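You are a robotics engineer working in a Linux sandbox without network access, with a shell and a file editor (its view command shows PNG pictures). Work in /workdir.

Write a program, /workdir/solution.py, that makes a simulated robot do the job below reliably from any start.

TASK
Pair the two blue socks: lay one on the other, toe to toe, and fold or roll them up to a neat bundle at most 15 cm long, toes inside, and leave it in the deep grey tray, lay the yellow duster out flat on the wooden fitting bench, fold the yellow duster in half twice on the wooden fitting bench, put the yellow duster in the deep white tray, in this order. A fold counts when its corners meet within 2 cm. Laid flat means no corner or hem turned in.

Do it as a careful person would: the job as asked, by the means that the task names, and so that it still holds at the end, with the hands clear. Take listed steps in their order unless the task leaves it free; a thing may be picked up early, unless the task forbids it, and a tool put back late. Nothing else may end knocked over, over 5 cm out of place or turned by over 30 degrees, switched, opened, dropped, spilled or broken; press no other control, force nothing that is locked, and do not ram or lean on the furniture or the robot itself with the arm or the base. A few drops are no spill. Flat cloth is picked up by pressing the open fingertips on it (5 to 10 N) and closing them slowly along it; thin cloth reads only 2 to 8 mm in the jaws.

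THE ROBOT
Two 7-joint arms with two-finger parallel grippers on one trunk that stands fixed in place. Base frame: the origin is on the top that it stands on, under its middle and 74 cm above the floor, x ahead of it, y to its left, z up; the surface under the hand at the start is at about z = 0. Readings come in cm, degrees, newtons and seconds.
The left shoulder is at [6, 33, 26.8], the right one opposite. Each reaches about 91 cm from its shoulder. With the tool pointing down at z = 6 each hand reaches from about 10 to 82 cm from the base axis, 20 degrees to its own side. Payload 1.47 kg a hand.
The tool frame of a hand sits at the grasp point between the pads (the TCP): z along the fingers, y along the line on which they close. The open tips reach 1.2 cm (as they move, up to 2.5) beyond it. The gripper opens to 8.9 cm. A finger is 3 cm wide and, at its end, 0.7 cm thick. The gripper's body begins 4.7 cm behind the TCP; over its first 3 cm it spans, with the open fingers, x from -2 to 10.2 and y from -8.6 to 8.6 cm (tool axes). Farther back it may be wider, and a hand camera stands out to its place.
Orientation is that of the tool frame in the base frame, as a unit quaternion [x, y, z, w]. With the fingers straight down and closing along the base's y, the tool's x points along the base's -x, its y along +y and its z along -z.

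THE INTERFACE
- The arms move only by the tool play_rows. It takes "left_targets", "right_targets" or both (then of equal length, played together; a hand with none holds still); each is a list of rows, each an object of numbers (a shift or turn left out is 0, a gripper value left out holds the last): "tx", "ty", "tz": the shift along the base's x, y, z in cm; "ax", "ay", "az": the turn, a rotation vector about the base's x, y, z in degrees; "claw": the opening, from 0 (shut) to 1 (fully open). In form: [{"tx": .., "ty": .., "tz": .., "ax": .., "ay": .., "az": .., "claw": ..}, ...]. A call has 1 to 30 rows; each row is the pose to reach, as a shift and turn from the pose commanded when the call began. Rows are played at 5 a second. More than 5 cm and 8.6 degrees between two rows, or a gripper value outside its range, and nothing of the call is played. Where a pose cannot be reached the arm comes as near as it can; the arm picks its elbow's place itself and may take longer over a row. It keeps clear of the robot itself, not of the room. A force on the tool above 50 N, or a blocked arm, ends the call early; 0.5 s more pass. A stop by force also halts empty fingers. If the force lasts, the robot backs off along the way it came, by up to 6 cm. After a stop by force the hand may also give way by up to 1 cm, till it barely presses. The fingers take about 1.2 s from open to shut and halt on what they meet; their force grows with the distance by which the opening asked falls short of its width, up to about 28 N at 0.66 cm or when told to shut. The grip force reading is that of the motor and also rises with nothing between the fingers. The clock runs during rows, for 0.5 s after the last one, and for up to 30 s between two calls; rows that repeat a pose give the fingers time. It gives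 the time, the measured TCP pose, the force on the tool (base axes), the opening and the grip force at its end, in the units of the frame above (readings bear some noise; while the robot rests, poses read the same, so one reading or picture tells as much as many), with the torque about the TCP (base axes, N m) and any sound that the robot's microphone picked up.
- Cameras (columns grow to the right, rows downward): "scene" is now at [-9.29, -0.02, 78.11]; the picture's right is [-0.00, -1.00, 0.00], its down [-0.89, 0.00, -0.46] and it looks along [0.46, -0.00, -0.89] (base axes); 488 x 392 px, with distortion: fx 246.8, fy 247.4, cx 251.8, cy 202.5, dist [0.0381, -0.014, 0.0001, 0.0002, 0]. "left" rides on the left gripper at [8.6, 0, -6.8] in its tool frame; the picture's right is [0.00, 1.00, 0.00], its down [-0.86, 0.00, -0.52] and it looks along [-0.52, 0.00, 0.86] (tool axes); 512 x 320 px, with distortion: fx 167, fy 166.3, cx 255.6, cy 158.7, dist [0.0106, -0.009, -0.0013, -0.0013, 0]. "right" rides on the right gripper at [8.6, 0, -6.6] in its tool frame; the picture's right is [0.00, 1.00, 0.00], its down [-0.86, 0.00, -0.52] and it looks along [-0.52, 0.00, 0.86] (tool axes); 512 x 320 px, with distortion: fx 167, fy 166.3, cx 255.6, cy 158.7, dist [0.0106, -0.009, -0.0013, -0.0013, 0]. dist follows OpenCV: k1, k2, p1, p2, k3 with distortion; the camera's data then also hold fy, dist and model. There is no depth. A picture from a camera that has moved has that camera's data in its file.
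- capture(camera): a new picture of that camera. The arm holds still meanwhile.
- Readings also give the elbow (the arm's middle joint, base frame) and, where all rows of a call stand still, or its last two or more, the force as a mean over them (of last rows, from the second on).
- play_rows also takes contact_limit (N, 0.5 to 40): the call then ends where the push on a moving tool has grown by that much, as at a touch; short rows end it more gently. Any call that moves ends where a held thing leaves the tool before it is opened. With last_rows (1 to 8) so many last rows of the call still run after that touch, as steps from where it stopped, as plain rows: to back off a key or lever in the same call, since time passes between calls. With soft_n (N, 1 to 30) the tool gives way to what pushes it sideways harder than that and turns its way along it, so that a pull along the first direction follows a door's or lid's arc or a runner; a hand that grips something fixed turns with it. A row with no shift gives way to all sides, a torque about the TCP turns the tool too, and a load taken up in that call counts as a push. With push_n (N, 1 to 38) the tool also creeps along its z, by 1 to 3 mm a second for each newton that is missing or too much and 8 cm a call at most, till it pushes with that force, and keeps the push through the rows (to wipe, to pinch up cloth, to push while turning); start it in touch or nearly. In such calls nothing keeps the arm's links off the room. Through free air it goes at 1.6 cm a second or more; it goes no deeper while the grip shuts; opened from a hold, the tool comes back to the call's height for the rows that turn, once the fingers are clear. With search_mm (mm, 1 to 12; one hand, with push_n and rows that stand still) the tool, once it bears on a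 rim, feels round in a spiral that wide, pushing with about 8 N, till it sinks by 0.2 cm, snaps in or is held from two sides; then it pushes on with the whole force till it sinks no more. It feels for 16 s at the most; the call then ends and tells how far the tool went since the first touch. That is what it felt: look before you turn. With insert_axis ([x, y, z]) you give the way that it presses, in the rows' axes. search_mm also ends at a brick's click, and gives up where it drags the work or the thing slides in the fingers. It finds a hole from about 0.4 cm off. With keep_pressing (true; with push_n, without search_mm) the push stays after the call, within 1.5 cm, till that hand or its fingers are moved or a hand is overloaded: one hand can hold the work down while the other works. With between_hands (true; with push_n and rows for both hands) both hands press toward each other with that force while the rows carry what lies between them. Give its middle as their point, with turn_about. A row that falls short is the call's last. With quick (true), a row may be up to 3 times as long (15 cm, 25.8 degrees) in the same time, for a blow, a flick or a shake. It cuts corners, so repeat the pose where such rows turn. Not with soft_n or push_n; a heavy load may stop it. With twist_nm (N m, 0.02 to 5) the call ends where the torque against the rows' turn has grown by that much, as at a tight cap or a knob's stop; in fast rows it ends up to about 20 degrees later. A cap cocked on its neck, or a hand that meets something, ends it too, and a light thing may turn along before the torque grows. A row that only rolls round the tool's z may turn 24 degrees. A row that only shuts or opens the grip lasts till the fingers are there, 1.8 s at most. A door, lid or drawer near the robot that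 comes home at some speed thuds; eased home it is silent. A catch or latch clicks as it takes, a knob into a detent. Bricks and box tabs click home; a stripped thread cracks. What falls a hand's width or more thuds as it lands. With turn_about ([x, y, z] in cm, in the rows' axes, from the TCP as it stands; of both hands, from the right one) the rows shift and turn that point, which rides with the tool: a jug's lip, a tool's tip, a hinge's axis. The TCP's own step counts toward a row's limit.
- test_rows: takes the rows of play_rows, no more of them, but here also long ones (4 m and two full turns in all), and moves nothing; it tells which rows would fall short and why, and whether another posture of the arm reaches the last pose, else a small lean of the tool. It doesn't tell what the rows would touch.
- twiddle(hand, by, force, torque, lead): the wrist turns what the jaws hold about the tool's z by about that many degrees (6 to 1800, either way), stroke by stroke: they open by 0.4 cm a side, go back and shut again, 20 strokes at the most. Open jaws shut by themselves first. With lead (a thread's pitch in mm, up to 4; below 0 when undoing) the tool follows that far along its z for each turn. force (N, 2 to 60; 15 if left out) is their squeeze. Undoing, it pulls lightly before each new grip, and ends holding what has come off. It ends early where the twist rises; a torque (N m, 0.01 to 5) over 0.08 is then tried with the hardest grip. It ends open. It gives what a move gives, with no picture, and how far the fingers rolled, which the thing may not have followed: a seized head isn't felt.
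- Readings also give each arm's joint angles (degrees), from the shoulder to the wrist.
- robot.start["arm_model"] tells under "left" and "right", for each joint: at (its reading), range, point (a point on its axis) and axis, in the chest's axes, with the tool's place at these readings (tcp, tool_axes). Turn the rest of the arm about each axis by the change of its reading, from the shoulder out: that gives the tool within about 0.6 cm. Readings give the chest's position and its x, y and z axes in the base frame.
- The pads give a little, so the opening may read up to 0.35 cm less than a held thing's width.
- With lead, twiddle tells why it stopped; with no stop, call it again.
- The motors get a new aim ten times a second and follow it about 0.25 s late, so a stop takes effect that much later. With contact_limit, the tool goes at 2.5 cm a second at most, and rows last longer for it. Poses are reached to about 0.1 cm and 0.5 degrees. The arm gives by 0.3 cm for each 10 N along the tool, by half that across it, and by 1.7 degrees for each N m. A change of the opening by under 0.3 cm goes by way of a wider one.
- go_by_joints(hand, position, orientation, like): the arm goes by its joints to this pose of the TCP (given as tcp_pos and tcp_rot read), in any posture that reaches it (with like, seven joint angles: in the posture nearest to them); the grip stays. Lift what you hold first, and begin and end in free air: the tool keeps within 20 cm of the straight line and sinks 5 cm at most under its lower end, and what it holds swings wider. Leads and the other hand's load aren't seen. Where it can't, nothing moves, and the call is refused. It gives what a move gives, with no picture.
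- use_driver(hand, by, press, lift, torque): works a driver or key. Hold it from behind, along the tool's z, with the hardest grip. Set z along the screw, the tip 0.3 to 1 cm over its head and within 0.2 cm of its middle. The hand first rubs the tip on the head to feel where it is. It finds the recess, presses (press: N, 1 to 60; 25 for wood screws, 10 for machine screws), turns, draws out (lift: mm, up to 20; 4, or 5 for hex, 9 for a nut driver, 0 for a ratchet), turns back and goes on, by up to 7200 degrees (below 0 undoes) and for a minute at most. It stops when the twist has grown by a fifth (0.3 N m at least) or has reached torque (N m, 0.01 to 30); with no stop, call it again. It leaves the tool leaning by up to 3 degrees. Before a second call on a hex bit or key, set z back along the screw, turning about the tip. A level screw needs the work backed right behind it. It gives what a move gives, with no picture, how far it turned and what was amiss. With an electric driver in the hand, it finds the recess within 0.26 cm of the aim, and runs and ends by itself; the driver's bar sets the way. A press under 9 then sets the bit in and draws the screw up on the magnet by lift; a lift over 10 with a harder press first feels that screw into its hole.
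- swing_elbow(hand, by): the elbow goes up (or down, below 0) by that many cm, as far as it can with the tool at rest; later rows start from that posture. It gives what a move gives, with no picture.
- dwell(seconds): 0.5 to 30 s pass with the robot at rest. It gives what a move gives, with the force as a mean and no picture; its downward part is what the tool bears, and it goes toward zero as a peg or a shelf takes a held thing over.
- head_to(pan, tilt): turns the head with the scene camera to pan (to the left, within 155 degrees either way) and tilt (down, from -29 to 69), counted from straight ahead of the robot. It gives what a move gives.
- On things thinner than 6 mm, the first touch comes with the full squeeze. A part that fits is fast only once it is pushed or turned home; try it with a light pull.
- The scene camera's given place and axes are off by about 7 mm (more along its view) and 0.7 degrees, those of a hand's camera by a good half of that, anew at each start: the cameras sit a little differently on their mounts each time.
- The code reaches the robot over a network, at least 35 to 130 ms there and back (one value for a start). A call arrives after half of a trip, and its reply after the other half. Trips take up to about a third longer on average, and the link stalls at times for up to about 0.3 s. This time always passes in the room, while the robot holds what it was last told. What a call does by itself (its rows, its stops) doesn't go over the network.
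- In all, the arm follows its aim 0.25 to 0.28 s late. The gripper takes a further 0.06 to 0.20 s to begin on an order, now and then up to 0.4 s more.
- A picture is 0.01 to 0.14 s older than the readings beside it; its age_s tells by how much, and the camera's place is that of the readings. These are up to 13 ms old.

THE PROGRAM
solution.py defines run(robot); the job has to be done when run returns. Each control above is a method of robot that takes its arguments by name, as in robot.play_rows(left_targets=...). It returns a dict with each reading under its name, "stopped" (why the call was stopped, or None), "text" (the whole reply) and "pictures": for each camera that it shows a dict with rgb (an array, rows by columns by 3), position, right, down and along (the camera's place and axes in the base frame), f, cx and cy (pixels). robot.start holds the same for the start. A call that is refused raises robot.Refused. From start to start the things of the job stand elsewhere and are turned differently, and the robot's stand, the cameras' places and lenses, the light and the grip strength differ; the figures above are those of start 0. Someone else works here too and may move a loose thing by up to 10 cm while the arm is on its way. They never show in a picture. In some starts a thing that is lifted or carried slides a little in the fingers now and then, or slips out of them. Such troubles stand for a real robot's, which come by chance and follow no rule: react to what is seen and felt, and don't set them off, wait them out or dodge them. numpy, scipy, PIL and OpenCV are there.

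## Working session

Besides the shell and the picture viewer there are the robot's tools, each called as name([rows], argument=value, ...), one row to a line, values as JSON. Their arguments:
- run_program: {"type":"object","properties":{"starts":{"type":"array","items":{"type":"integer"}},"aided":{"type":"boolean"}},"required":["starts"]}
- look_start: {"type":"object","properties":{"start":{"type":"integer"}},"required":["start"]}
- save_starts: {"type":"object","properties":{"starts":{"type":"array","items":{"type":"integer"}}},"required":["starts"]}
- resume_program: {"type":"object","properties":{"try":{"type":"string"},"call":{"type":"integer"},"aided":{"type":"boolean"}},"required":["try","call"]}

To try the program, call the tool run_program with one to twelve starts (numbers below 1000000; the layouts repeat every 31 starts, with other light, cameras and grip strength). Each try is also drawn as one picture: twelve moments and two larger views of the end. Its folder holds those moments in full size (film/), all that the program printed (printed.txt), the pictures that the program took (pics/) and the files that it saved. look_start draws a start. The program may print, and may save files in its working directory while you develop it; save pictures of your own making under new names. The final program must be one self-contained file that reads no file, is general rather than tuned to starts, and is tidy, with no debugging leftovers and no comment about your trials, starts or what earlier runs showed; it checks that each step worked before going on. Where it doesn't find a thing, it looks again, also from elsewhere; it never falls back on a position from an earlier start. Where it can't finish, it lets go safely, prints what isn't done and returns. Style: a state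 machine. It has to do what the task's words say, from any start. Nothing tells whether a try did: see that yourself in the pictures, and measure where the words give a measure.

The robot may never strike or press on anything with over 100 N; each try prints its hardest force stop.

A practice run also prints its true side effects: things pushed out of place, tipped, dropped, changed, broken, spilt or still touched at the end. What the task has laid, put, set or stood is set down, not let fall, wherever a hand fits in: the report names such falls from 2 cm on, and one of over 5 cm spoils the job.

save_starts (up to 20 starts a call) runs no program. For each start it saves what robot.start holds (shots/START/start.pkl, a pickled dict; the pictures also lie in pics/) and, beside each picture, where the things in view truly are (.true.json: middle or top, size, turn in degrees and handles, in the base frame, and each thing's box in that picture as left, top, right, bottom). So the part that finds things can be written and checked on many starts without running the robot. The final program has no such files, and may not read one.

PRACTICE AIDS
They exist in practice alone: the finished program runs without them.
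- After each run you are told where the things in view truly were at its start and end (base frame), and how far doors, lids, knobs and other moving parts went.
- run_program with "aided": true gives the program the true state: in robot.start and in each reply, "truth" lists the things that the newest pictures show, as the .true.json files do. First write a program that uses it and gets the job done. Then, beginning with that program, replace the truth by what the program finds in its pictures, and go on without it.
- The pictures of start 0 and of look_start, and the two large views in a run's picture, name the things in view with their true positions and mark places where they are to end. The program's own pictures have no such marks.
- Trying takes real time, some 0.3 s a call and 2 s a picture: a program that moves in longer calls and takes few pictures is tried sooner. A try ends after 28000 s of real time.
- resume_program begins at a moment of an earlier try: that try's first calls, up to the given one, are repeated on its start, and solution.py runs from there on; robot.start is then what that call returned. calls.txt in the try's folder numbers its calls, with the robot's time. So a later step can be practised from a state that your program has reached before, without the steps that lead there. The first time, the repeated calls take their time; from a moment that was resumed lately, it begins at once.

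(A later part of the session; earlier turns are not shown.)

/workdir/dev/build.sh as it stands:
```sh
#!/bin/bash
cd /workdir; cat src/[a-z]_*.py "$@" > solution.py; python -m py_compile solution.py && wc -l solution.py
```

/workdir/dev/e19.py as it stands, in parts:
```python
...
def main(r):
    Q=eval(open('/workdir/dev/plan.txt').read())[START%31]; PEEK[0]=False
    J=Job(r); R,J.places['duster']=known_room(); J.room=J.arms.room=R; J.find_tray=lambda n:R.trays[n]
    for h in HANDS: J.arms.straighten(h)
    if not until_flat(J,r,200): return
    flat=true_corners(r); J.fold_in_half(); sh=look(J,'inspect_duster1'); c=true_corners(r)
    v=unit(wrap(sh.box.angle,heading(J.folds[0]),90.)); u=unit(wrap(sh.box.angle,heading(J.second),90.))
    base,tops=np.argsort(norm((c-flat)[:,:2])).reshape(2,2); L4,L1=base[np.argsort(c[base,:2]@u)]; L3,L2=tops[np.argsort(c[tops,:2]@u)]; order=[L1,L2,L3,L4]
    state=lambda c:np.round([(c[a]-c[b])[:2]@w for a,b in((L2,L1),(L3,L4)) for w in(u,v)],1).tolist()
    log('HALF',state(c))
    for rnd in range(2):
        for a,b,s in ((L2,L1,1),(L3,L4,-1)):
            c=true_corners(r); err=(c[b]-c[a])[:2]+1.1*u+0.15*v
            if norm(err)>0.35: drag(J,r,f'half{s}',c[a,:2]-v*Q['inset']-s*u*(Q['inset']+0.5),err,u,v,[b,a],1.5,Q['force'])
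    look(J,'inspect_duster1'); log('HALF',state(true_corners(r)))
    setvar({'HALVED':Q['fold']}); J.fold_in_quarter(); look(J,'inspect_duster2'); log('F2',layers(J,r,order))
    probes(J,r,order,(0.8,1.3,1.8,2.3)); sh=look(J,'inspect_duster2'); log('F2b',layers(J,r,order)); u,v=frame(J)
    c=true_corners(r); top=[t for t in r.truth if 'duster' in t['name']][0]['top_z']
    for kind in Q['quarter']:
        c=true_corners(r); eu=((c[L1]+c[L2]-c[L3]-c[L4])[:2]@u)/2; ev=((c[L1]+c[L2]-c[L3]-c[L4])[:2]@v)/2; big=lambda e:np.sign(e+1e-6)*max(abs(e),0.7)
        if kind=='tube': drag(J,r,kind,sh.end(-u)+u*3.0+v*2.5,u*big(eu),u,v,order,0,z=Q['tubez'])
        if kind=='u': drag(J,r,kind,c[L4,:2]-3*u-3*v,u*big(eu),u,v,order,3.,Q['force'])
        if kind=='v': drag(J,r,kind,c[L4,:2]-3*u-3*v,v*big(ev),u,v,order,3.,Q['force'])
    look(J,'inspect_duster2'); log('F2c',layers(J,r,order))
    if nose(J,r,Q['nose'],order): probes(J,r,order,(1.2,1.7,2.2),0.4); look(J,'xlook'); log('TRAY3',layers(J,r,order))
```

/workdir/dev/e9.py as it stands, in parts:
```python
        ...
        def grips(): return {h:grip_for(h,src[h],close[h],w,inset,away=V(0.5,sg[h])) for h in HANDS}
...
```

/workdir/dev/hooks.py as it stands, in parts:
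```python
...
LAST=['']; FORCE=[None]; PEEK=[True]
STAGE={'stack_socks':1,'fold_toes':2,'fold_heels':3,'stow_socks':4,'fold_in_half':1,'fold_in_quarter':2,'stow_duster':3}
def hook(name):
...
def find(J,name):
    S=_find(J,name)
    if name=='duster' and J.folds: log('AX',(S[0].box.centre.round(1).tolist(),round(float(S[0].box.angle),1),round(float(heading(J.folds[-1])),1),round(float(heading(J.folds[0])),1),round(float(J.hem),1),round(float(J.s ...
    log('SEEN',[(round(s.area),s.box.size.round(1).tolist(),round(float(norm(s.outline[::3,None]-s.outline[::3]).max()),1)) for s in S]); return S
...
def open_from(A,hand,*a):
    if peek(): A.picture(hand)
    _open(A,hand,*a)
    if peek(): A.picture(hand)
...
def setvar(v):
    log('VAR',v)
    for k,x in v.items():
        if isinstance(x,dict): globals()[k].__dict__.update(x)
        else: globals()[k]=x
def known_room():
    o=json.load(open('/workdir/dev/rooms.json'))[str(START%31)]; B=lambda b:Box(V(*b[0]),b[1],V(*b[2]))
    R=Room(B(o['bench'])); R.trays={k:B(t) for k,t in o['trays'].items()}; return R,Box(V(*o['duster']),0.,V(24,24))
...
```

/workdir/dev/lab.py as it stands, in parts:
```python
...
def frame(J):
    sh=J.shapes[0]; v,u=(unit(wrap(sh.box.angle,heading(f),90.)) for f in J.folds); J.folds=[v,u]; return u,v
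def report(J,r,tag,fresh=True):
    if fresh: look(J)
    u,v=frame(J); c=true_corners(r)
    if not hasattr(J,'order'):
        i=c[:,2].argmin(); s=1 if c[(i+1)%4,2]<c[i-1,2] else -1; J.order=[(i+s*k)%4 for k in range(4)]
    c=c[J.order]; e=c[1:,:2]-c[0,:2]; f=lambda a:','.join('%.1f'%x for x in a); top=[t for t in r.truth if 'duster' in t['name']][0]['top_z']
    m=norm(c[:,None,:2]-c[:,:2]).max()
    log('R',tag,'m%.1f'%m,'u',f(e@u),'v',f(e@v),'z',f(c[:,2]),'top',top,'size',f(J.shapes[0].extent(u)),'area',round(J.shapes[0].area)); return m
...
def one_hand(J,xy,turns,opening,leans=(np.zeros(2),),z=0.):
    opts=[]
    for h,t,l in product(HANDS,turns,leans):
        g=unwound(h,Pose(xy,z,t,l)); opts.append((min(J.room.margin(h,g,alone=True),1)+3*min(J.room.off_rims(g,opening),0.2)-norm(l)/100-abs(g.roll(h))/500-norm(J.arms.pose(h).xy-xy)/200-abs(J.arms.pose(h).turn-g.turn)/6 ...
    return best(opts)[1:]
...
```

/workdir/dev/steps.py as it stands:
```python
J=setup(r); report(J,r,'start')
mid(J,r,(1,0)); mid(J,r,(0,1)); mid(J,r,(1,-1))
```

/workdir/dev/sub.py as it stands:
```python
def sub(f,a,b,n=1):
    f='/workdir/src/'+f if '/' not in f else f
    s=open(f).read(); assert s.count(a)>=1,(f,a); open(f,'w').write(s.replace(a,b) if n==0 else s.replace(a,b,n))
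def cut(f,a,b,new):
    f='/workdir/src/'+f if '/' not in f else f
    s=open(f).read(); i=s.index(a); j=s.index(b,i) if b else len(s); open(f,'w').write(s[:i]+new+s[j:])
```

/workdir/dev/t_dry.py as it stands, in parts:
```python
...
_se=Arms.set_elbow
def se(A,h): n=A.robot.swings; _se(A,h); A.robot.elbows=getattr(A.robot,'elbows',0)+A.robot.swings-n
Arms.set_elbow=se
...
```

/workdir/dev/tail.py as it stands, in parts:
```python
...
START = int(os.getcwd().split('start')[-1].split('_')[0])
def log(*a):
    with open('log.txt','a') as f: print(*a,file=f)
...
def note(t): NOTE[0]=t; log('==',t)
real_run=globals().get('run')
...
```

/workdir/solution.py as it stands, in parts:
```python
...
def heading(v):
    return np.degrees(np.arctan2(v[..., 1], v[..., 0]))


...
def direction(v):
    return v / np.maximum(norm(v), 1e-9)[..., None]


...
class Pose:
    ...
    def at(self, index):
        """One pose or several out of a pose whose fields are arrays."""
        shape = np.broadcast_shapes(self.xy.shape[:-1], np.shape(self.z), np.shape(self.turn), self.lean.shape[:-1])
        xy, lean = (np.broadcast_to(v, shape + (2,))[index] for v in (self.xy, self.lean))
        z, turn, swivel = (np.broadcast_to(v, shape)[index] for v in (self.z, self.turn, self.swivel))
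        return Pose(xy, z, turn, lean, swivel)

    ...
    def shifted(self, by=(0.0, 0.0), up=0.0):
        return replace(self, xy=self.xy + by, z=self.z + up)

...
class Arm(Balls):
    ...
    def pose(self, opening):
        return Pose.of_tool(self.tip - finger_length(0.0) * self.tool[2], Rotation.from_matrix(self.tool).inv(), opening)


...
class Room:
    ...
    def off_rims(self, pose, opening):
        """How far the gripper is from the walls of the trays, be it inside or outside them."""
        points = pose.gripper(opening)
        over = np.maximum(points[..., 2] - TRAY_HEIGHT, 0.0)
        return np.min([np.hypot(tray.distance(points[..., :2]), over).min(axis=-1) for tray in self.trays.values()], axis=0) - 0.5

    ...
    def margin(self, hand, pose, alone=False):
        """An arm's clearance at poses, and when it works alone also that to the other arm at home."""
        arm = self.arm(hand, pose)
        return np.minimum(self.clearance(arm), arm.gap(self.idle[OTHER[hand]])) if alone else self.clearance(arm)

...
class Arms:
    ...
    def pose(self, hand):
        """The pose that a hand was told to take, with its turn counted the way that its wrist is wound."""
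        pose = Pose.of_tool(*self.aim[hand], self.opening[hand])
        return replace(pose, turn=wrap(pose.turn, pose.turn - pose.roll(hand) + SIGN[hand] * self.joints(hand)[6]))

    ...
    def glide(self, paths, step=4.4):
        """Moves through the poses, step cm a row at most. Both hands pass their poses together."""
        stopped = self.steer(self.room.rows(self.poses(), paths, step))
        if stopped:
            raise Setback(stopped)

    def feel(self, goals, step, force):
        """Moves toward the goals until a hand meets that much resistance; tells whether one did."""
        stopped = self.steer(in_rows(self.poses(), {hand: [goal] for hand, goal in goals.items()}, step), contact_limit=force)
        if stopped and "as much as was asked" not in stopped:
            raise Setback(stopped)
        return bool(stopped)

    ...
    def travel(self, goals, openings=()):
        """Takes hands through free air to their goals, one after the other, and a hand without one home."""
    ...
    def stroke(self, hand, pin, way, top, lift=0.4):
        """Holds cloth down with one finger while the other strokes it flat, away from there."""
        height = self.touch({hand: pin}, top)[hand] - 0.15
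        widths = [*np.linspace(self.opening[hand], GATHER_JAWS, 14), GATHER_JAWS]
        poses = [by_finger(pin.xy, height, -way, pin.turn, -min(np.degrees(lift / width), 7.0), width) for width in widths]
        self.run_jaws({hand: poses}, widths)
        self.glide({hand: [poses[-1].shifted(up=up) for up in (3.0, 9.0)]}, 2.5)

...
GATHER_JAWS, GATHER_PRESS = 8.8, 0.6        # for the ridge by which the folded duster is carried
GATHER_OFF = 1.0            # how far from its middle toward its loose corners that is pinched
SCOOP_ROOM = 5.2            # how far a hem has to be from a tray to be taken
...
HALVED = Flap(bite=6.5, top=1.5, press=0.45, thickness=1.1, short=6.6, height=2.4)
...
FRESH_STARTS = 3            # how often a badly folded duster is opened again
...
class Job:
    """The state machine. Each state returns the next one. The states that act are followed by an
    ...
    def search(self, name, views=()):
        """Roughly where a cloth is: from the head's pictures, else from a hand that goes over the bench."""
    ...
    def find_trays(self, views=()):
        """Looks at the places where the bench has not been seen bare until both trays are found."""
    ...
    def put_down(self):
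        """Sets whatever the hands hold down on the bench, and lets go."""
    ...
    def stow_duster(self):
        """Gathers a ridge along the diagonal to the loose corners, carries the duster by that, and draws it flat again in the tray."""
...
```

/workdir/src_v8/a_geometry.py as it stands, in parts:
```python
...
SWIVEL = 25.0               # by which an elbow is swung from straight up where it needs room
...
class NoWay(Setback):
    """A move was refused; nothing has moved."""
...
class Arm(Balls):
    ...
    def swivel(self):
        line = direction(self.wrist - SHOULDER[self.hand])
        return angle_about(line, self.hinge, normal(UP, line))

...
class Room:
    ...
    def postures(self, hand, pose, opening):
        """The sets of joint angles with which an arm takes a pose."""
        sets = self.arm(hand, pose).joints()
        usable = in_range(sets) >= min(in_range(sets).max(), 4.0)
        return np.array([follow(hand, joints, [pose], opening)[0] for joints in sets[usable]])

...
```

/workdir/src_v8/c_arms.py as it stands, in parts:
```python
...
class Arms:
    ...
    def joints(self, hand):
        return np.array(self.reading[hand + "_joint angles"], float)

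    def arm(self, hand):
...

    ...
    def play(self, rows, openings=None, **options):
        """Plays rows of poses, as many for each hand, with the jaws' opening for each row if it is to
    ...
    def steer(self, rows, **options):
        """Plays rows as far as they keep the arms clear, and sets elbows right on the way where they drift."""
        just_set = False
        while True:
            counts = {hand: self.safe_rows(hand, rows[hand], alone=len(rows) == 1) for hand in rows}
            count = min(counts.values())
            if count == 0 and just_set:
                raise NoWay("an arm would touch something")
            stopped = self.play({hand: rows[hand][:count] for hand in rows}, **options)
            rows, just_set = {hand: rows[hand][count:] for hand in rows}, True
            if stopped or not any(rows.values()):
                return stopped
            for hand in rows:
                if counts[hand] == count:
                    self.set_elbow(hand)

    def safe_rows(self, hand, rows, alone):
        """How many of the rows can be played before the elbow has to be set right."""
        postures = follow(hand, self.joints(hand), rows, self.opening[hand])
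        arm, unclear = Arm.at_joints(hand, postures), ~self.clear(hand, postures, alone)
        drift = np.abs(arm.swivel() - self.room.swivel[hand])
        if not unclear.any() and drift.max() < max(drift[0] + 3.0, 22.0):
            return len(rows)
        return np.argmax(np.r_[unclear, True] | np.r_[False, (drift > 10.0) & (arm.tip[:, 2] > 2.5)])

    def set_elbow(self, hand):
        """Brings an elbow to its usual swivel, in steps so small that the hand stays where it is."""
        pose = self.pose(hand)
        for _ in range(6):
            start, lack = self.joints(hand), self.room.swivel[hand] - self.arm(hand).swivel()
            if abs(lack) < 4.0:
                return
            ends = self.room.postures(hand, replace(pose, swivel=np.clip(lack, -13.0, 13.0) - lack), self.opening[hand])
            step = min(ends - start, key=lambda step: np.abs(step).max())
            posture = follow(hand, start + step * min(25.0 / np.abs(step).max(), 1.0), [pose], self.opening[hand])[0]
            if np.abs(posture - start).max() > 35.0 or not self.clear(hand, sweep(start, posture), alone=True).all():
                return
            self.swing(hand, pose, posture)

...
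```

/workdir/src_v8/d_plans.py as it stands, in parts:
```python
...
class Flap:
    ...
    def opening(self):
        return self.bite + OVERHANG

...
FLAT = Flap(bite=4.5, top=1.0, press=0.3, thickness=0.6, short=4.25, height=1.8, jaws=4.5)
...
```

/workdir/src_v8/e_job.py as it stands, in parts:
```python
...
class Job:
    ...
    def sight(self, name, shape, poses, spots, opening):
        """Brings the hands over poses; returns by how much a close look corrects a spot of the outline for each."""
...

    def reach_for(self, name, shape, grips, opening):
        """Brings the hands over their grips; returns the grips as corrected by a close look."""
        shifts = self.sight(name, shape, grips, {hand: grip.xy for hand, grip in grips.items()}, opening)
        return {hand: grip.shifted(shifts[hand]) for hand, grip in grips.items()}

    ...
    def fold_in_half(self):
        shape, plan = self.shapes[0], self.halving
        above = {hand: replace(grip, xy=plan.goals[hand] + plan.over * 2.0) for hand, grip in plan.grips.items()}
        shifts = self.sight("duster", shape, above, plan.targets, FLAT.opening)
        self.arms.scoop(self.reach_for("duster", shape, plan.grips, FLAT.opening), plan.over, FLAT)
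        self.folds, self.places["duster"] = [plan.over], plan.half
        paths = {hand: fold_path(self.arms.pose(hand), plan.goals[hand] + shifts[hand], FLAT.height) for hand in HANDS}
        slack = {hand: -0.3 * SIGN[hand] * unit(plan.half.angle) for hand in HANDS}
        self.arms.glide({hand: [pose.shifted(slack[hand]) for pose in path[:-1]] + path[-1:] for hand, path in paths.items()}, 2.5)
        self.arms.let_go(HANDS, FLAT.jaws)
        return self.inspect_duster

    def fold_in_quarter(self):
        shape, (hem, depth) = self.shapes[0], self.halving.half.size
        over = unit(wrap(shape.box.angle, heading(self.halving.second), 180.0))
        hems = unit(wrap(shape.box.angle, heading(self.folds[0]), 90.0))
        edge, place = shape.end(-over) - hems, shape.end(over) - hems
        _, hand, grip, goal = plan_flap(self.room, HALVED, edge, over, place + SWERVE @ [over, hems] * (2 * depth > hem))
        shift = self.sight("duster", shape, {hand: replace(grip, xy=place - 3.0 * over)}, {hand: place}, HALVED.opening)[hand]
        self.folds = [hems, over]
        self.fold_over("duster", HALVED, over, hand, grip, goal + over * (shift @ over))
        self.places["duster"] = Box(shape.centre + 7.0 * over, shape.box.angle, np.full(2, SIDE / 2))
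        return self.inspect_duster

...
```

```bash
cd /workdir; cat src/b_vision.py
```

```text
# --------------------------------------------------------------------------------------------
# Pictures
# --------------------------------------------------------------------------------------------

BENCH_SIZE = np.array([134.0, 78.0])
WOOD = np.array([1.21, 1.0, 0.733])     # the bench's red, green and blue in neutral light


class Grid:
    """A square raster on a level plane; rows run along x and columns along y."""

    def __init__(self, centre, half, cell):
        self.cell = cell
        self.origin = np.asarray(centre, float) - half
        steps = np.arange(int(2 * half / cell) + 1) * cell
        self.points = np.stack(np.meshgrid(self.origin[0] + steps, self.origin[1] + steps, indexing="ij"), -1)

    def sample(self, values, xy, outside=0.0):
        index = np.moveaxis((np.asarray(xy, float) - self.origin) / self.cell, -1, 0)
        flat = ndimage.map_coordinates(values.astype(np.float32), index.reshape(2, -1), order=1, cval=outside)
        return flat.reshape(index.shape[1:])

    def blobs(self, mask, least_area):
        """The connected parts of a mask, largest first."""
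        labels, count = ndimage.label(mask)
        areas = np.bincount(labels.ravel(), minlength=count + 1)[1:] * self.cell ** 2
        return [labels == i + 1 for i in np.argsort(-areas) if areas[i] >= least_area]

    def outline(self, mask, spacing):
        """Evenly spaced points anticlockwise round a blob."""
        contours = cv2.findContours(mask.astype(np.uint8), cv2.RETR_EXTERNAL, cv2.CHAIN_APPROX_NONE)[0]
        points = self.origin + max(contours, key=len)[:, 0, ::-1] * self.cell
        points = ndimage.gaussian_filter1d(points, 1.2, axis=0, mode="wrap")
        if cross(points, np.roll(points, -1, axis=0)).sum() < 0:
            points = points[::-1]
        loop = np.vstack([points, points[:1]])
        run = np.r_[0.0, np.cumsum(norm(np.diff(loop, axis=0)))]
        marks = np.linspace(0, run[-1], max(int(run[-1] / spacing), 8), endpoint=False)
        return np.stack([np.interp(marks, run, loop[:, k]) for k in range(2)], -1)


class View:
    """One picture with the place of its camera."""

    def __init__(self, picture):
        self.rgb = np.asarray(picture["rgb"], np.float32)
        self.position = np.array(picture["position"], float)
        self.axes = np.array([picture["right"], picture["down"], picture["along"]], float)
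        self.focal = np.array([picture["f"], picture.get("fy", picture["f"])], float)
        self.middle = np.array([picture["cx"], picture["cy"]], float)
        self.lens = np.array(picture.get("dist", np.zeros(5)), float)
        self.blocked = np.zeros(self.rgb.shape[:2], bool)

    def project(self, points):
        local = (np.asarray(points, float) - self.position) @ self.axes.T
        depth = np.maximum(local[..., 2], 1e-3)
        x, y = local[..., 0] / depth, local[..., 1] / depth
        k1, k2, p1, p2, k3 = self.lens
        r2 = np.minimum(x * x + y * y, 4.5)
        gain = 1 + r2 * (k1 + r2 * (k2 + r2 * k3))
        bent = np.stack([x * gain + 2 * p1 * x * y + p2 * (r2 + 2 * x * x),
                         y * gain + p1 * (r2 + 2 * y * y) + 2 * p2 * x * y], -1)
        return np.where(local[..., 2:] > 0.5, np.clip(bent * self.focal + self.middle, -1e4, 1e4), -1e4)

    def from_above(self, grid, z):
        """The colours of a level plane as seen from above, and where that plane is in view."""
        points = np.dstack([grid.points, np.full(grid.points.shape[:2], z)])
        pixels = self.project(points).astype(np.float32)
        colours = cv2.remap(cv2.GaussianBlur(self.rgb, (0, 0), 0.6), pixels, None, cv2.INTER_LINEAR)
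        seen = cv2.remap((~self.blocked).astype(np.float32), pixels, None, cv2.INTER_LINEAR) > 0.99
        return colours + 4.0, seen

    def balance(self, bench):
        """Takes the colour cast out of the picture, judged by the bench's wood."""
        grid = Grid(bench.centre, 80.0, 1.0)
        colours, seen = self.from_above(grid, 0.0)
        tint = colours / colours[..., 1:2] / WOOD
        wood = seen & (bench.distance(grid.points) < -2.0) & (np.abs(np.log(tint)) < [0.13, 1.0, 0.2]).all(axis=-1)
        if wood.sum() > 100:
            self.rgb = ((self.rgb + 4.0) / np.median(tint[wood], axis=0) - 4.0).astype(np.float32)

    def block(self, balls):
        """Marks the parts of the picture that balls cover."""
        canvas = self.blocked.astype(np.uint8)
        for centre, radius in zip(balls.centres, balls.radii):
            ray = direction(centre - self.position)
            side = direction(np.cross(ray, self.axes[1]))
            pixels = self.project(centre + 1.05 * radius * unit(np.arange(0.0, 360.0, 30.0)) @ [side, np.cross(ray, side)])
            if pixels.min() > -1e4:
                cv2.fillConvexPoly(canvas, cv2.convexHull(pixels.round().astype(np.int32)), 1)
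        self.blocked = canvas > 0

    def block_fingers(self, tcp, rotation, opening):
        """Marks the parts of a hand camera's picture that its own gripper covers."""
        canvas = np.zeros(self.blocked.shape, np.uint8)
        end = finger_length(opening)
        for side in (-1, 1):
            corners = [[x, side * (opening / 2 + y), z] for x in (-1.7, 1.7)
                       for y, z in ((-0.15, end + 0.15), (1.1, end + 0.15), (-0.3, -4.7), (4.4, -4.7), (2.0, end - 2.5))]
            pixels = self.project(tcp + rotation.apply(corners))
            cv2.fillConvexPoly(canvas, cv2.convexHull(pixels.round().astype(np.int32)), 1)
        canvas[int(self.project(tcp + rotation.apply([2.0, 0.0, -4.4]))[1]):] = 1
        self.blocked = canvas > 0

    def mount_error(self, tcp, rotation):
        """How far a hand camera sits from its given place, in tool axes, judged by where its open
        fingertips appear. None if they do not stand out from what is behind them."""
        def expected(error):
            marks = []
            for side in (-1, 1):
                near = self.project(tcp + rotation.apply([1.43, side * (OPEN / 2 + 0.49), 1.2] - error))
                far = self.project(tcp + rotation.apply([-1.0, side * OPEN / 2, 1.2] - error))
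                marks += [near[0], near[1], far[0]]
            return np.array(marks)

        found = []
        for side, (u, v, _) in zip((-1, 1), expected(np.zeros(3)).round().astype(int).reshape(2, 3)):
            window = cv2.GaussianBlur(self.rgb[v - 16:v + 44, u - 28:u + 28].max(axis=2), (0, 0), 0.6)
            window = cv2.resize(window, None, fx=4, fy=4, interpolation=cv2.INTER_CUBIC)
            dark, light = np.percentile(window, [12, 60])
            labels, _ = ndimage.label(window < (dark + light) / 2)
            if light < 1.6 * dark or not labels[-1].any():
                return None
            rows, columns = np.nonzero(labels == np.bincount(labels[-1])[1:].argmax() + 1)
            innermost = columns.max() + 1 if side < 0 else columns.min()
            found += [(columns[rows < rows.min() + 10].mean() + 0.5) / 4 + u - 28.5,
                      rows.min() / 4 + v - 16.5, innermost / 4 + u - 28.5]
        fit = least_squares(lambda error: expected(error) - found, np.zeros(3))
        return fit.x if np.abs(fit.fun).max() < 1.5 and norm(fit.x) < 2.0 else None


def is_yellow(colours):
    red, green, blue = np.moveaxis(colours, -1, 0)
    fair = (green > 1.9 * blue) & (red < 1.55 * green) & (red > green) & (red > 35)
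    return ndimage.binary_propagation(fair & (green > 2.25 * blue), mask=fair)


def is_blue(colours):
    red, green, blue = np.moveaxis(colours, -1, 0)
    sure = (blue > 1.42 * red) & (blue > 1.17 * green) & (blue > 30)
    sure = ndimage.binary_opening(sure, iterations=2)
    return ndimage.binary_dilation(sure, iterations=4, mask=blue > red)


@dataclass
class Corner:
    """A corner of an outline."""
    xy: np.ndarray
    inward: np.ndarray      # along its bisector
    angle: float
    legs: tuple             # how far the outline runs straight before and after it
    blunt: float            # how far the outline stays from the point
    index: int

    def quality(self):
        """Near 1 for a sharp right angle with straight sides, as a cloth's own corner has."""
        sides = np.clip(np.array(self.legs) / 6.0, 0.0, 1.0) ** 0.7
        return float(np.exp(-((self.angle - 88) / 20) ** 2 - (max(self.blunt - 0.3, 0.0) / 0.45) ** 2) * sides.prod())


class Shape:
    """A patch of cloth as seen from above."""
    SPACING = 0.2           # of the outline's points
    SPAN = 9                # points to either side over which an angle is taken

    def __init__(self, grid, mask, seen):
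        self.grid, self.mask, self.seen = grid, ndimage.binary_fill_holes(mask), seen
        self.points = grid.points[self.mask]
        self.area = len(self.points) * grid.cell ** 2
        self.centre = self.points.mean(axis=0)
        self.outline = grid.outline(self.mask, self.SPACING)
        self.unseen = grid.sample(ndimage.binary_erosion(seen, iterations=3), self.outline) < 0.5
        self.whole = not self.unseen.any()
        self.box = Box.around(self.outline)

    def cut_at_notches(self):
        """The patches that it falls into when it is cut between its two sharpest notches."""
        angles = self.angles()
        notches = np.nonzero(angles == ndimage.maximum_filter1d(angles, 25, mode="wrap"))[0]
        ends = self.outline[notches[np.argsort(-angles[notches])[:2]]]
        ends = (ends + 0.5 * direction(ends - ends.mean(axis=0)) - self.grid.origin) / self.grid.cell
        mask = cv2.line(self.mask.astype(np.uint8), *map(tuple, ends[[0, -1], ::-1].round().astype(int).tolist()), 0, 2)
        return [Shape(self.grid, blob, self.seen) for blob in self.grid.blobs(mask > 0, 25.0)]

    def distance(self, xy):
        """How far points are outside it; below zero inside."""
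        cells = ndimage.distance_transform_edt(~self.mask) - ndimage.distance_transform_edt(self.mask)
        return self.grid.sample(cells * self.grid.cell, xy, outside=50.0)

    def end(self, outward):
        """Where the outline crosses the line that leads outward from the middle."""
        along, across = turned(self.points - self.centre, -heading(outward)).T
        return self.centre + outward * along[np.abs(across) < 1.5].max()

    def extent(self, along):
        """Its length along a direction and its width across that."""
        return np.ptp(turned(self.outline, -heading(along)), axis=0)

    def arc(self, index, start, end):
        """The outline from start to end cm after the point with this index."""
        first, last = round(start / self.SPACING), round(end / self.SPACING)
        step = 1 if last >= first else -1
        return self.outline[(index + np.arange(first, last + step, step)) % len(self.outline)]

    def straight_run(self, index, sign):
        length = 2.0
        while length < 40:
            points = self.arc(index, sign * 0.7, sign * (length + 0.5))
            middle, along = fit_line(points)
            if np.abs(cross(points - middle, along)).max() > 0.2 + 0.01 * length:
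                break
            length += 0.5
        return length

    def angles(self):
        """The inner angle at each point of the outline."""
        before, after = (np.roll(self.outline, shift, axis=0) - self.outline for shift in (self.SPAN, -self.SPAN))
        return (heading(before) - heading(after)) % 360

    def corners(self, widest=140.0):
        angles, span = self.angles(), self.SPAN
        sharpest = angles == ndimage.minimum_filter1d(angles, 2 * span + 1, mode="wrap")
        hidden = ndimage.maximum_filter1d(self.unseen.astype(int), 2 * span + 1, mode="wrap") > 0
        found = []
        for i in np.nonzero(sharpest & (angles < widest) & ~hidden)[0]:
            legs = [self.straight_run(i, sign) for sign in (-1, 1)]
            back, ahead = (fit_line(self.arc(i, sign * 0.7, sign * min(max(leg - 0.5, 2.0), 4.5)))
                           for sign, leg in zip((-1, 1), legs))
            point = meet(back, ahead)
            blunt = float(norm(self.arc(i, -1.5, 1.5) - point).min())
            found.append(Corner(point if blunt < 0.7 else self.outline[i], direction(back[1] + ahead[1]),
                                (heading(back[1]) - heading(ahead[1])) % 360, tuple(legs), blunt, int(i)))
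        return found


def cloth_in(view, colour, around, z=0.3, half=34.0, least_area=25.0):
    """The patches of a colour within a square on the bench, largest first."""
    grid = Grid(around, half, 0.1)
    colours, seen = view.from_above(grid, z)
    return [Shape(grid, blob, seen) for blob in grid.blobs(colour(colours) & seen, least_area)]


def shift_since(shape, view, colour, near):
    """How far a shape's outline round a point is out in a newer picture; None if it is not there."""
    grid = Grid(near, 9.0, 0.1)
    colours, seen = view.from_above(grid, 0.3)
    mask = ndimage.binary_opening(colour(colours) & seen, iterations=2)
    distance = ndimage.distance_transform_edt(~(mask & ndimage.binary_dilation(seen & ~mask))) * grid.cell
    points = shape.outline[norm(shape.outline - near) < norm(shape.outline - near).min() + 3.5]
    points = points[grid.sample(ndimage.binary_erosion(seen, iterations=6), points) > 0.5]
    if len(points) < 10 or not mask.any():
        return None
    shifts = Grid(np.zeros(2), 1.5, 0.1).points.reshape(-1, 2)
    misfit = np.minimum(grid.sample(distance, points + shifts[:, None], 1.0), 1.0).mean(axis=1)
    best = (misfit + 0.06 * norm(shifts)).argmin()
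    return shifts[best] if misfit[best] < 0.5 else None


def square_corners(shape):
    """The corners, in order, of a patch that has four square corners and straight sides; else None."""
    corners = sorted(sorted(shape.corners(), key=Corner.quality)[-4:], key=lambda corner: corner.index)
    if not shape.whole or len(corners) < 4 or min(corner.quality() for corner in corners) < 0.45:
        return None
    points = np.array([corner.xy for corner in corners])
    sides = np.roll(points, -1, axis=0) - points
    dents = cross(direction(sides)[:, None], shape.outline - points[:, None]).min(axis=0)
    return corners if np.abs(dents).max() < 1.3 else None


class Sock:
    """The middle line of a sock, or of two that lie on each other: from the toe by the bend to the cuff."""

    def __init__(self, shape, toward_cuff=None):
        self.shape, box = shape, shape.box
        along, across = box.local(shape.points).T
        marks = np.linspace(-1, 1, 15) * max(box.size[0] / 2 - 5.0, 1.0)
        slices = [across[np.abs(along - mark) < 0.5] for mark in marks]
        line = box.centre + turned(np.c_[marks, [piece.mean() for piece in slices]], box.angle)
        halves = fit_line(line[5::-1]), fit_line(line[-6:])
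        self.bend = meet(*halves) if abs(cross(halves[0][1], halves[1][1])) > 0.4 else line[7]
        ends = []
        for _, outward in halves:
            out = (shape.points - self.bend) @ outward
            blunt = np.sum(out > out.max() - 2.5) if toward_cuff is None else outward @ toward_cuff
            ends.append((blunt, outward, self.bend + outward * out.max()))
        (_, self.foot, self.toe), (_, self.leg, self.cuff) = sorted(ends, key=lambda end: end[0])
        self.chord = direction(self.cuff - self.toe)
        self.heel_side = np.sign(cross(self.chord, self.bend - self.toe))      # 1 on the chord's left
        self.length = norm(self.toe - self.bend) + norm(self.cuff - self.bend)
        self.width = max(np.ptp(piece) for piece in slices)

    def on_foot(self, back, aside):
        """The point that lies so far back from the toe, and so far from the middle line toward the sole."""
        return self.toe - self.foot * back - left_of(self.foot) * self.heel_side * aside


class Surfaces:
    """Where a level plane in a picture shows cloth, wood, or something grey or white."""

    def __init__(self, view, grid, z):
        colours, seen = view.from_above(grid, z)
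        self.cloth = ndimage.binary_dilation(seen & (is_yellow(colours) | is_blue(colours)), iterations=round(1.0 / grid.cell))
        bare = seen & ~self.cloth & (colours.max(axis=-1) > 30)
        self.warmth = np.log(colours[..., 0] / colours[..., 2])
        self.brightness = colours[..., 1]
        self.wood = bare & (self.warmth > max(np.percentile(np.r_[self.warmth[bare], 0.5], 88), 0.45) - 0.3)
        self.plain = bare & ~self.wood


def bench_in(views):
    """The rectangle of the wooden top that the robot stands on, from the head's pictures. It is
    fitted to the wood's edges together with the error in the camera's mounting."""
    grid = Grid((20.0, 10.0), 115.0, 0.5)
    woods = [ndimage.binary_opening(Surfaces(view, grid, 0.0).wood, iterations=3) for view in views]
    parts = grid.blobs(ndimage.binary_dilation(np.any(woods, axis=0), iterations=4), 3000.0)
    if not parts:
        return None
    rough = Box.around(grid.points[parts[0] & np.any(woods, axis=0)])
    rays = []
    for view, wood in zip(views, woods):
        edge = grid.points[ndimage.binary_dilation(~wood) & wood & ndimage.binary_erosion(view.from_above(grid, 0.0)[1], iterations=3)]
        edge = edge[np.abs(rough.distance(edge)) < 9.0][::3]
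        rays.append((np.c_[edge, np.zeros(len(edge))] - view.position) @ view.axes.T)

    def misfit(x, tolerance):
        bench, shift, twist = Box(x[:2], x[2], BENCH_SIZE), x[3:6], Rotation.from_rotvec(x[6:], degrees=True)
        parts = [x[3:] * tolerance * 0.4] * 8
        for view, local in zip(views, rays):
            origin, ray = view.position + shift @ view.axes, twist.apply(local) @ view.axes
            parts.append(bench.distance(origin[:2] - ray[:, :2] * origin[2] / ray[:, 2:]))
        return np.concatenate(parts)

    x = np.r_[rough.centre, rough.angle, np.zeros(6)]
    for tolerance in (4.0, 2.0, 1.0):
        x = least_squares(misfit, x, loss="arctan", f_scale=tolerance, args=(tolerance,)).x
    return Box(x[:2], x[2], BENCH_SIZE)


def tray_gone(view, tray):
    """Whether a picture shows the bench's wood where a tray should be."""
    grid = Grid(tray.centre, 30.0, 0.4)
    wood = ndimage.binary_opening(Surfaces(view, grid, TRAY_HEIGHT).wood, iterations=2)
    return np.sum(wood & (tray.distance(grid.points) < -1.5)) * grid.cell ** 2 > 12.0


def trays_in(view, bench, around):
    """The trays that a hand's picture shows near a point, each as (how white it is, its rim)."""
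    grid = Grid(around, 42.0, 0.4)
    rim, foot = Surfaces(view, grid, TRAY_HEIGHT), Surfaces(view, grid, 0.0)
    on_bench = bench.distance(grid.points) < 1.0
    plain = rim.plain & on_bench & ~foot.wood
    inside = (plain + 0.2 * rim.cloth - 3.0 * rim.wood - 0.7 * foot.wood - 1.0 * ~on_bench).astype(np.float32)
    outside = (rim.wood | foot.wood).astype(np.float32)
    offsets, trays = Grid(np.zeros(2), 18.0, grid.cell).points, []
    for _ in range(2):
        fits = []
        for angle in np.arange(0.0, 90.0, 2.5):
            beyond = Box(np.zeros(2), angle, np.full(2, TRAY_SIDE)).distance(offsets)
            score = sum(cv2.filter2D(values, -1, part.astype(np.float32), borderType=cv2.BORDER_CONSTANT)
                        for values, part in ((inside, beyond < 0), (outside, (beyond >= 0) & (beyond < 1.6))))
            fits.append((score.max(), Box(grid.points.reshape(-1, 2)[score.argmax()], angle, np.full(2, TRAY_SIDE))))
        tray = max(fits, key=lambda fit: fit[0])[1]
        within = tray.distance(grid.points) < -0.5
        if plain[within].mean() < max(0.5 * (~rim.cloth[within]).mean(), 0.1) or rim.wood[within].mean() > 0.05:
            break
        near, floor = rim.wood & (tray.distance(grid.points) < 12.0), plain & (tray.distance(grid.points) < -2.0 * rim.plain[within].mean())
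        brighter = np.percentile(rim.brightness[floor], 70) / np.median(rim.brightness[near])
        warmer = np.median(rim.warmth[floor]) - np.median(rim.warmth[near])
        trays.append(((brighter - 1.28) / 0.2 + (warmer + 0.51) / 0.05, tray))
        inside[within] = -3.0
    return trays
```

```bash
cd /workdir; cat > /tmp/ed.py <<'E'
exec(open('/workdir/dev/sub.py').read())
cut('c_arms.py','        just_set = False\n','    def safe_rows','''        stalls = 0
        while stalls < 3:
            counts = {hand: self.safe_rows(hand, rows[hand], alone=len(rows) == 1) for hand in rows}
            count = min(counts.values())
            stopped = self.play({hand: rows[hand][:count] for hand in rows}, **options)
            rows, stalls = {hand: rows[hand][count:] for hand in rows}, 1 if count else stalls + 1
            if stopped or not any(rows.values()):
                return stopped
            for hand in rows:
                if counts[hand] == count and stalls < 3:
                    self.set_elbow(hand, self.room.swivel[hand] + (stalls - 1) * SWIVEL / 2)
        raise NoWay("an arm would touch something")

''')
sub('c_arms.py','''    def set_elbow(self, hand):
        """Brings an elbow to its usual swivel, in steps''','''    def set_elbow(self, hand, swivel):
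        """Brings an elbow to a swivel, in steps''')
sub('c_arms.py','''self.joints(hand), self.room.swivel[hand] - self.arm(hand).swivel()
''','''self.joints(hand), swivel - self.arm(hand).swivel()
''')
sub('c_arms.py','''            ends = self.room.postures(hand, replace(pose, swivel=np.clip(lack, -13.0, 13.0) - lack), self.opening[hand])
''','''            between = swivel - lack + np.clip(lack, -13.0, 13.0)
            ends = self.room.postures(hand, replace(pose, swivel=between - self.room.swivel[hand]), self.opening[hand])
''')
sub('e_job.py','''    def reach_for(self''','''    def sight_targets(self, poses, spots, opening):
        """The same for the spots on which a fold is to land, which stay as they are if the hands cannot get over them."""
        with suppress(NoWay):
            return self.sight("duster", self.shapes[0], poses, spots, opening)
        return {hand: np.zeros(2) for hand in poses}

    def reach_for(self''')
sub('e_job.py','''plan.goals[hand] + plan.over * 2.0) for hand, grip in plan.grips.items()}
        shifts = self.sight("duster", shape, above, plan.targets, FLAT.opening)''','''plan.goals[hand]) for hand, grip in plan.grips.items()}
        shifts = self.sight_targets(above, plan.targets, FLAT.opening)''')
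sub('e_job.py','''self.sight("duster", shape, {hand: replace(grip, xy=place - 3.0 * over)}''','''self.sight_targets({hand: replace(grip, xy=place - 3.0 * over)}''')
sub('/workdir/dev/t_dry.py','def se(A,h): n=A.robot.swings; _se(A,h)','def se(A,h,w): n=A.robot.swings; _se(A,h,w)')
sub('/workdir/dev/hooks.py',"round(float(J.hem),1),round(float(J.side),1)","*J.halving.half.size.round(1).tolist()")
E
python /tmp/ed.py; dev/build.sh; V=1 python dev/t_dry.py 1 30 2>&1 | tail; ls dev; for d in runs/028_start*; do grep -n -B3 -m1 'inspect_socks0' $d/log.txt | grep -o ' t[0-9.]*' | tail -1 | tr '\n' ' ';  grep -B8 -m1 'inspect_duster0' $d/log.txt | grep -o ' t[0-9][0-9.]*' | tail -1; done; cat dev/t_f2r.py
```

```text
2075 solution.py
    flap -10.8 left [25. 68.] [50. 67.] rims -0.5 lim 3.6 wall 2.6 robot 22.2 idle 39.3 [ 35. -38.] 25.0
    safe_rows ['glide', 'fold_in_half', 'step'] right rows10 first0 worst3 ball1 -1.1 nominal0.2 other7.6 sw-2>-3 [ 55. -16.  -6. 162.] [ 50. -15. -13. 154.] [ 31. -14.] 7 [-4. -3.] O [31. 14.] [ 40. -12.  -2. 160.  -1.  32. 114.] 29.3 25
1 0 cpu9 sw64 el2 H-0.4 | H-0.0 | H-0.0
    flap -4.0 left [ 20. -21.] [ 38. -14.] rims 31.0 lim 14.4 wall 19.1 robot 0.7 idle 3.4 [ 33. -43.] 0.0
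    flap -32.7 right [ 25. -34.] [ 43. -26.] rims 44.3 lim -2.4 wall 4.1 robot 3.9 idle 38.1 [ 33. -43.] 0.0
30 0 cpu9 sw72 el0 H-1.8 | H-0.8 | H-0.8
base.py
build.sh
calib.pkl
calib_fit.py
cam.py
d1.py
d2.py
drive.py
e1.py
e10.py
e11.py
e12.py
e13.py
e14.py
e15.py
e16.py
e17.py
e18.py
e19.py
e2.py
e3.py
e4.py
e5.py
e6.py
e7.py
e8.py
e9.py
fake.py
hooks.py
kin.py
lab.py
lay.py
lays.py
lc.sh
lg.sh
ll.sh
mkrooms.py
plan.txt
queue.txt
rep.py
rooms.json
sheet.py
steps.py
sub.py
t1.py
t_block.py
t_cal.py
t_cal2.py
t_dry.py
t_f1.py
t_f1r.py
t_f2.py
t_f2r.py
t_h.py
t_home.py
t_hub.py
t_ik.py
t_kin.py
t_parts.py
t_plan.py
t_q.py
t_sc.py
t_shelf.py
t_shelf2.py
t_spread.py
t_st.py
t_swivel.py
t_toes.py
t_tray.py
t_x.py
t_xs.py
tail.py
v_all.py
v_lays.py
v_look.py
v_peek.py
v_q.py
v_raw.py
v_sites.py
v_socks.py
v_x.py
v_zmax.py
v_zoom.py
 t  t  t  t  t  t  t  t  t  t  t  t import glob,re,json,sys,numpy as np
np.set_printoptions(precision=1,suppress=True,linewidth=200,sign=' ')
def blocks(pat):
    for f in sorted(glob.glob(f'/workdir/runs/{pat}/log.txt')):
        L=open(f).read().split('\n'); var=''
        for i,l in enumerate(L):
            if l.startswith('VAR'): var=l[4:]
            if l.startswith('== fold_in_quarter'):
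                B=[]
                for k in L[i+1:]:
                    B.append(k)
                    if k.startswith('SEEN'): break
                yield f.split('/')[3],var,B
tcp=lambda l:np.array(json.loads(re.search(r' [lr] (\[[^]]*\]) F',l)[1]))
cs=lambda l:np.array(json.loads(re.search(r'(\[\[.*\]\])',l)[1]))
rows=[]
for pat in sys.argv[1:]:
  for name,var,B in blocks(pat):
    if any(b.startswith('SETBACK') for b in B): continue
    T=[cs(b) for b in B if 'T yell' in b]; h=[i for i,b in enumerate(B) if b.startswith('HELD')]
    if len(T)<2 or not h: continue
    h=h[0]; g=tcp(B[h-1]); nxt=[b for b in B[h:] if 'play_rows' in b]; e=tcp(nxt[0]); a,b=T[0],T[-1]
    moved=np.argsort(-np.linalg.norm((b-a)[:,:2],axis=1)); m,s=moved[:2],moved[2:]
    L4,L3=m[np.argsort(a[m,2])]; L1,L2=s[np.argsort(a[s,2])]
    u=(a[L1]-a[L4])[:2]; W=np.linalg.norm(u); u/=W; v=np.array([-u[1],u[0]]); v*=np.sign((a[L4,:2]-g[:2])@v); F=np.array([u,v]).T
    G=(g[:2]-a[L4,:2])@F; E=(e[:2]-a[L1,:2])@F
    q=lambda c,i,j:(c[i]-c[j])[:2]@F
    mm=np.linalg.norm(b[:,None,:2]-b[:,:2],axis=-1).max()
    print(name[:3]+name[9:].rjust(4),'as',(re.search(r"aside': ([-.0-9]*)",var) or [0,'  '])[1].rjust(3),'W%.1f'%W,'s',q(a,L2,L1),q(a,L3,L4),'G',G,'E',E,'slide',(b[L1]-a[L1])[:2]@F,'L2',q(b,L2,L1),'L3',q(b,L3,L1),'L4',q(b,L4,L1),'z',b[[L3,L4],2],'m%.1f'%mm,B[h][5:])
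```

```bash
cd /workdir; python - <<'E'
import glob,re
for d in sorted(glob.glob('runs/028_start*')):
    t=0; o=[]
    for l in open(d+'/log.txt'):
        m=re.search(r' t([\d.]+) ',l) if l[0]=='[' else None
        if m: t=float(m[1])
        if l.startswith('== inspect_socks0') and not o or l.startswith('== inspect_duster0') and len(o)==1: o.append(t)
    print(d[-4:],o,t,end=' | ')
E
cat dev/e19.py | head -40
sed -i '/^def main(r)/d; /^def setup/,/^    return J$/d' dev/lab.py
cat > dev/e20.py <<'E'
REL=0; IRON=[]; CAP=330
_release=Job.release
def release(J,hand,flap,inward):
    A=J.arms
    if flap is not HALVED or REL==0: return _release(J,hand,flap,inward)
    p=A.pose(hand); rim=J.room.off_rims(replace(p.shifted(inward*4.),z=1.3),8.8); log('RIM %.1f'%rim)
    if rim<0: return _release(J,hand,flap,inward)
    if REL==1:
        A.feel({hand:replace(p,z=0.6)},0.4,3.5); log('PIN z%.2f F%.1f'%(A.pose(hand).z,A.force(hand)[2]))
    A.open_from(hand,-inward,8.8); p=A.pose(hand); log('OPENED F',A.force(hand))
    if REL==2 and J.room.off_rims(p.shifted(inward*6.),8.8)>0: A.glide({hand:[p.shifted(inward*6.)]},1.5); p=A.pose(hand)
    A.glide({hand:[p.shifted(up=4),replace(p.shifted(up=9),lean=np.zeros(2))]},2.)
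Job.release=release
def iron(J,r,way,at,lift):
    A=J.arms; u,v=frame(J); sh=J.shapes[0]; d=direction(u*way[0]+v*way[1]); note('iron'); xy=sh.box.centre+u*at[0]+v*at[1]
    h,g=one_hand(J,xy+d*4.4,[heading(d)+90,heading(d)-90],8.8)
    if J.room.off_rims(g,8.8)<0 or J.room.margin(h,g,alone=True)<0: log('NOIRON'); return
    g=replace(g,xy=xy); A.travel({h:g},{h:0.4}); A.stroke(h,g,d,2.4,lift); report(J,r,f'iron{way}{at} l{lift}')
def main(r):
    global FRESH_STARTS
    Q=eval(open('/workdir/dev/plan.txt').read())[START]; setvar(Q); FRESH_STARTS=0
    if Q.get('SOCKS'):
        FORCE[0]=lambda J,nxt: None if nxt==J.inspect_duster or r.t>CAP+90 else nxt
        return real_run(r)
    def survey(J):
        R,b=known_room(); J.room=J.arms.room=R; J.places['duster']=b; J.arms.travel({})
        if len(R.trays)<2: J.find_trays()
        J.find_tray=lambda n:R.trays[n]
        return J.inspect_duster
    if not Q.get('FULL'): Job.survey=survey
    Job.accept=lambda J,shape: shape.area<2.6*J.halving.half.size.prod()/2**len(J.folds)
    def force(J,nxt):
        try:
            if nxt==J.stow_duster and LAST[0]=='fold_in_quarter':
                report(J,r,f'f2 R{REL} '+('S' if 2*J.halving.half.size[1]>J.halving.half.size[0] else 'L'),False)
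                for a in IRON: iron(J,r,*a)
            elif LAST[0]=='stow_duster' and len(J.folds)==2: report(J,r,f'stow off{GATHER_OFF}',False)
            if nxt is None and not Q.get('FULL'):
                for a in Q.get('MORE',[]):
                    if r.t>CAP-25: break
                    globals()['GATHER_OFF']=a; J.stow_duster(); report(J,r,f'again off{a}')
        except Setback as e: log('SETBACK',e); J.put_down(); return None
        if nxt==J.peel_duster and J.folds or r.t>CAP+(400 if Q.get('FULL') else 60): return None
        return nxt
    FORCE[0]=force; real_run(r)
E
cat > dev/plan.txt <<'E'
{
 436:dict(SOCKS=1), 437:dict(SOCKS=1), 462:dict(SOCKS=1),
 434:dict(REL=1,IRON=[((1,0),(-2,3),0.25)],GATHER_OFF=1.0,MORE=[0.,2.]),
 435:dict(REL=2,IRON=[((1,0),(-2,3),0.6)],GATHER_OFF=0.,MORE=[1.,2.]),
 438:dict(REL=1,IRON=[((1,1),(-1,-1),0.25)],GATHER_OFF=1.0,MORE=[2.,0.]),
 439:dict(REL=1,IRON=[],GATHER_OFF=1.0,MORE=[0.,2.,1.]),
 440:dict(REL=2,IRON=[((1,1),(-1,-1),0.6)],GATHER_OFF=0.,MORE=[1.,2.]),
 441:dict(REL=1,IRON=[],GATHER_OFF=0.,MORE=[1.,2.,0.]),
 442:dict(REL=2,IRON=[],GATHER_OFF=1.0,MORE=[0.,2.,1.]),
 446:dict(REL=1,IRON=[((1,0),(-2,3),0.25)],GATHER_OFF=2.0,MORE=[0.,1.]),
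 464:dict(REL=2,IRON=[((1,0),(-2,3),0.25)],GATHER_OFF=1.0,MORE=[0.,2.]),
}
E
dev/build.sh dev/tail.py dev/hooks.py dev/lab.py dev/e20.py; python -c "print([s%31 for s in eval(open('/workdir/dev/plan.txt').read())])"; python -m pyflakes solution.py 2>/dev/null | head
```

```text
art0 [23.8, 163.3] 824.5 | art1 [28.6, 199.6] 696.6 | rt10 [22.9, 206.3] 803.8 | rt11 [25.0] 2128.1 | rt13 [28.3, 185.5] 723.8 | rt15 [23.6, 197.8] 977.1 | art2 [23.6, 161.3] 816.7 | rt20 [26.4, 177.7] 705.5 | rt24 [25.6, 166.8] 1001.6 | art3 [25.1, 181.3] 739.5 | art5 [79.6, 239.8] 736.1 | art8 [24.1, 180.8] 1710.6 | def until_flat(J,r,limit):
    state=J.inspect_duster
    for _ in range(26):
        if state==J.fold_in_half: return True
        if r.t>limit: return False
        try: state=state()
        except Setback: J.put_down(); state=J.inspect_duster
def look(J,tag):
    note(tag); J.shapes=J.find('duster'); return J.shapes[0]
def frame(J):
    sh=J.shapes[0]; v,u=(unit(wrap(sh.box.angle,heading(f),90.)) for f in J.folds); J.folds=[v,u]; return u,v
def now(J,r,h):
    live=r.live; J.arms.picture(h); c=true_corners(r)
    if not hasattr(J,'told'): J.told=1; log('LIVE',[t['own_corners'] for t in live or [] if 'duster' in t['name']] if isinstance(live,list) else live,c.tolist())
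    return c
def layers(J,r,order):
    u,v=frame(J); c=true_corners(r)[order]; e=c[1:,:2]-c[0,:2]
    return dict(m=round(float(norm(c[:,None,:2]-c[:,:2]).max()),1),u=(e@u).round(1).tolist(),v=(e@v).round(1).tolist(),z=c[:,2].tolist(),size=J.shapes[0].extent(u).round(1).tolist(),area=round(J.shapes[0].area))
def finger(J,xy,turns,leans=(np.zeros(2),)):
    opts=[]
    for h,t,l in product(HANDS,turns,leans):
        g=unwound(h,Pose(xy,0.,t,l)); opts.append((min(J.room.margin(h,g,alone=True),1)+3*min(J.room.off_rims(g,0.4),0.2)-norm(l)/100-abs(Arm(h,g).roll)/500-norm(J.arms.pose(h).xy-xy)/200-abs(J.arms.pose(h).turn-g.turn)/600,h,g))
    sc,h,g=best(opts)
    if sc<-1.2: log('NOFINGER',sc); return None,None
    A=J.arms; p=A.pose(h)
    if norm(p.xy-xy)<9 and abs(p.turn-g.turn)<100 and A.opening[h]==0.4: A.glide({h:[replace(g,z=max(p.z,4.))]})
    else: A.travel({h:g},{h:0.4})
    return h,g
def press(A,h,g,top,force=3.5):
    A.glide({h:[replace(g,z=top)]},3.); A.feel({h:replace(g,z=-0.3)},0.4,force)
    return round(Pose.of_tool(*A.measured(h),0.4).z,2),round(float(A.force(h)[2]),1)
def drag(J,r,tag,xy,by,u,v,order,top,force=3.5,z=None,extra=0.):
    note('drag'); A=J.arms; h,g=finger(J,xy,[heading(by)+90,heading(by)-90])
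    if not h: return
    c0=true_corners(r)
    if z is None: t=press(A,h,g,top,force); p=A.pose(h).shifted(up=-extra)
    else: p=replace(g,z=z); A.glide({h:[replace(g,z=5.),p]},1.5); t=z
    A.glide({h:[p,p.shifted(by),p.shifted(by)]},0.3); F=A.force(h).round(1).tolist(); A.glide({h:[p.shifted(by,1.),p.shifted(by,5.)]},1.5); c1=now(J,r,h); B=np.array([u,v]).T
    log('DRAG',tag,force,'touch',t,'F',F,'by',(by@B).round(1).tolist(),'moved',((c1-c0)[order,:2]@B).round(1).tolist())
def probes(J,r,order,insets,floor=0.):
2248 solution.py
[2, 3, 28, 0, 1, 4, 5, 6, 7, 8, 12, 30]
```

```bash
cd /workdir; sed -i "s/r.t>CAP+(400 if Q.get('FULL') else 60)/r.t>CAP+40/" dev/e20.py; sed -i 's/dict(SOCKS=1)/dict(FULL=1,REL=1)/g' dev/plan.txt; dev/build.sh dev/tail.py dev/hooks.py dev/lab.py dev/e20.py
```

```text
2248 solution.py
```

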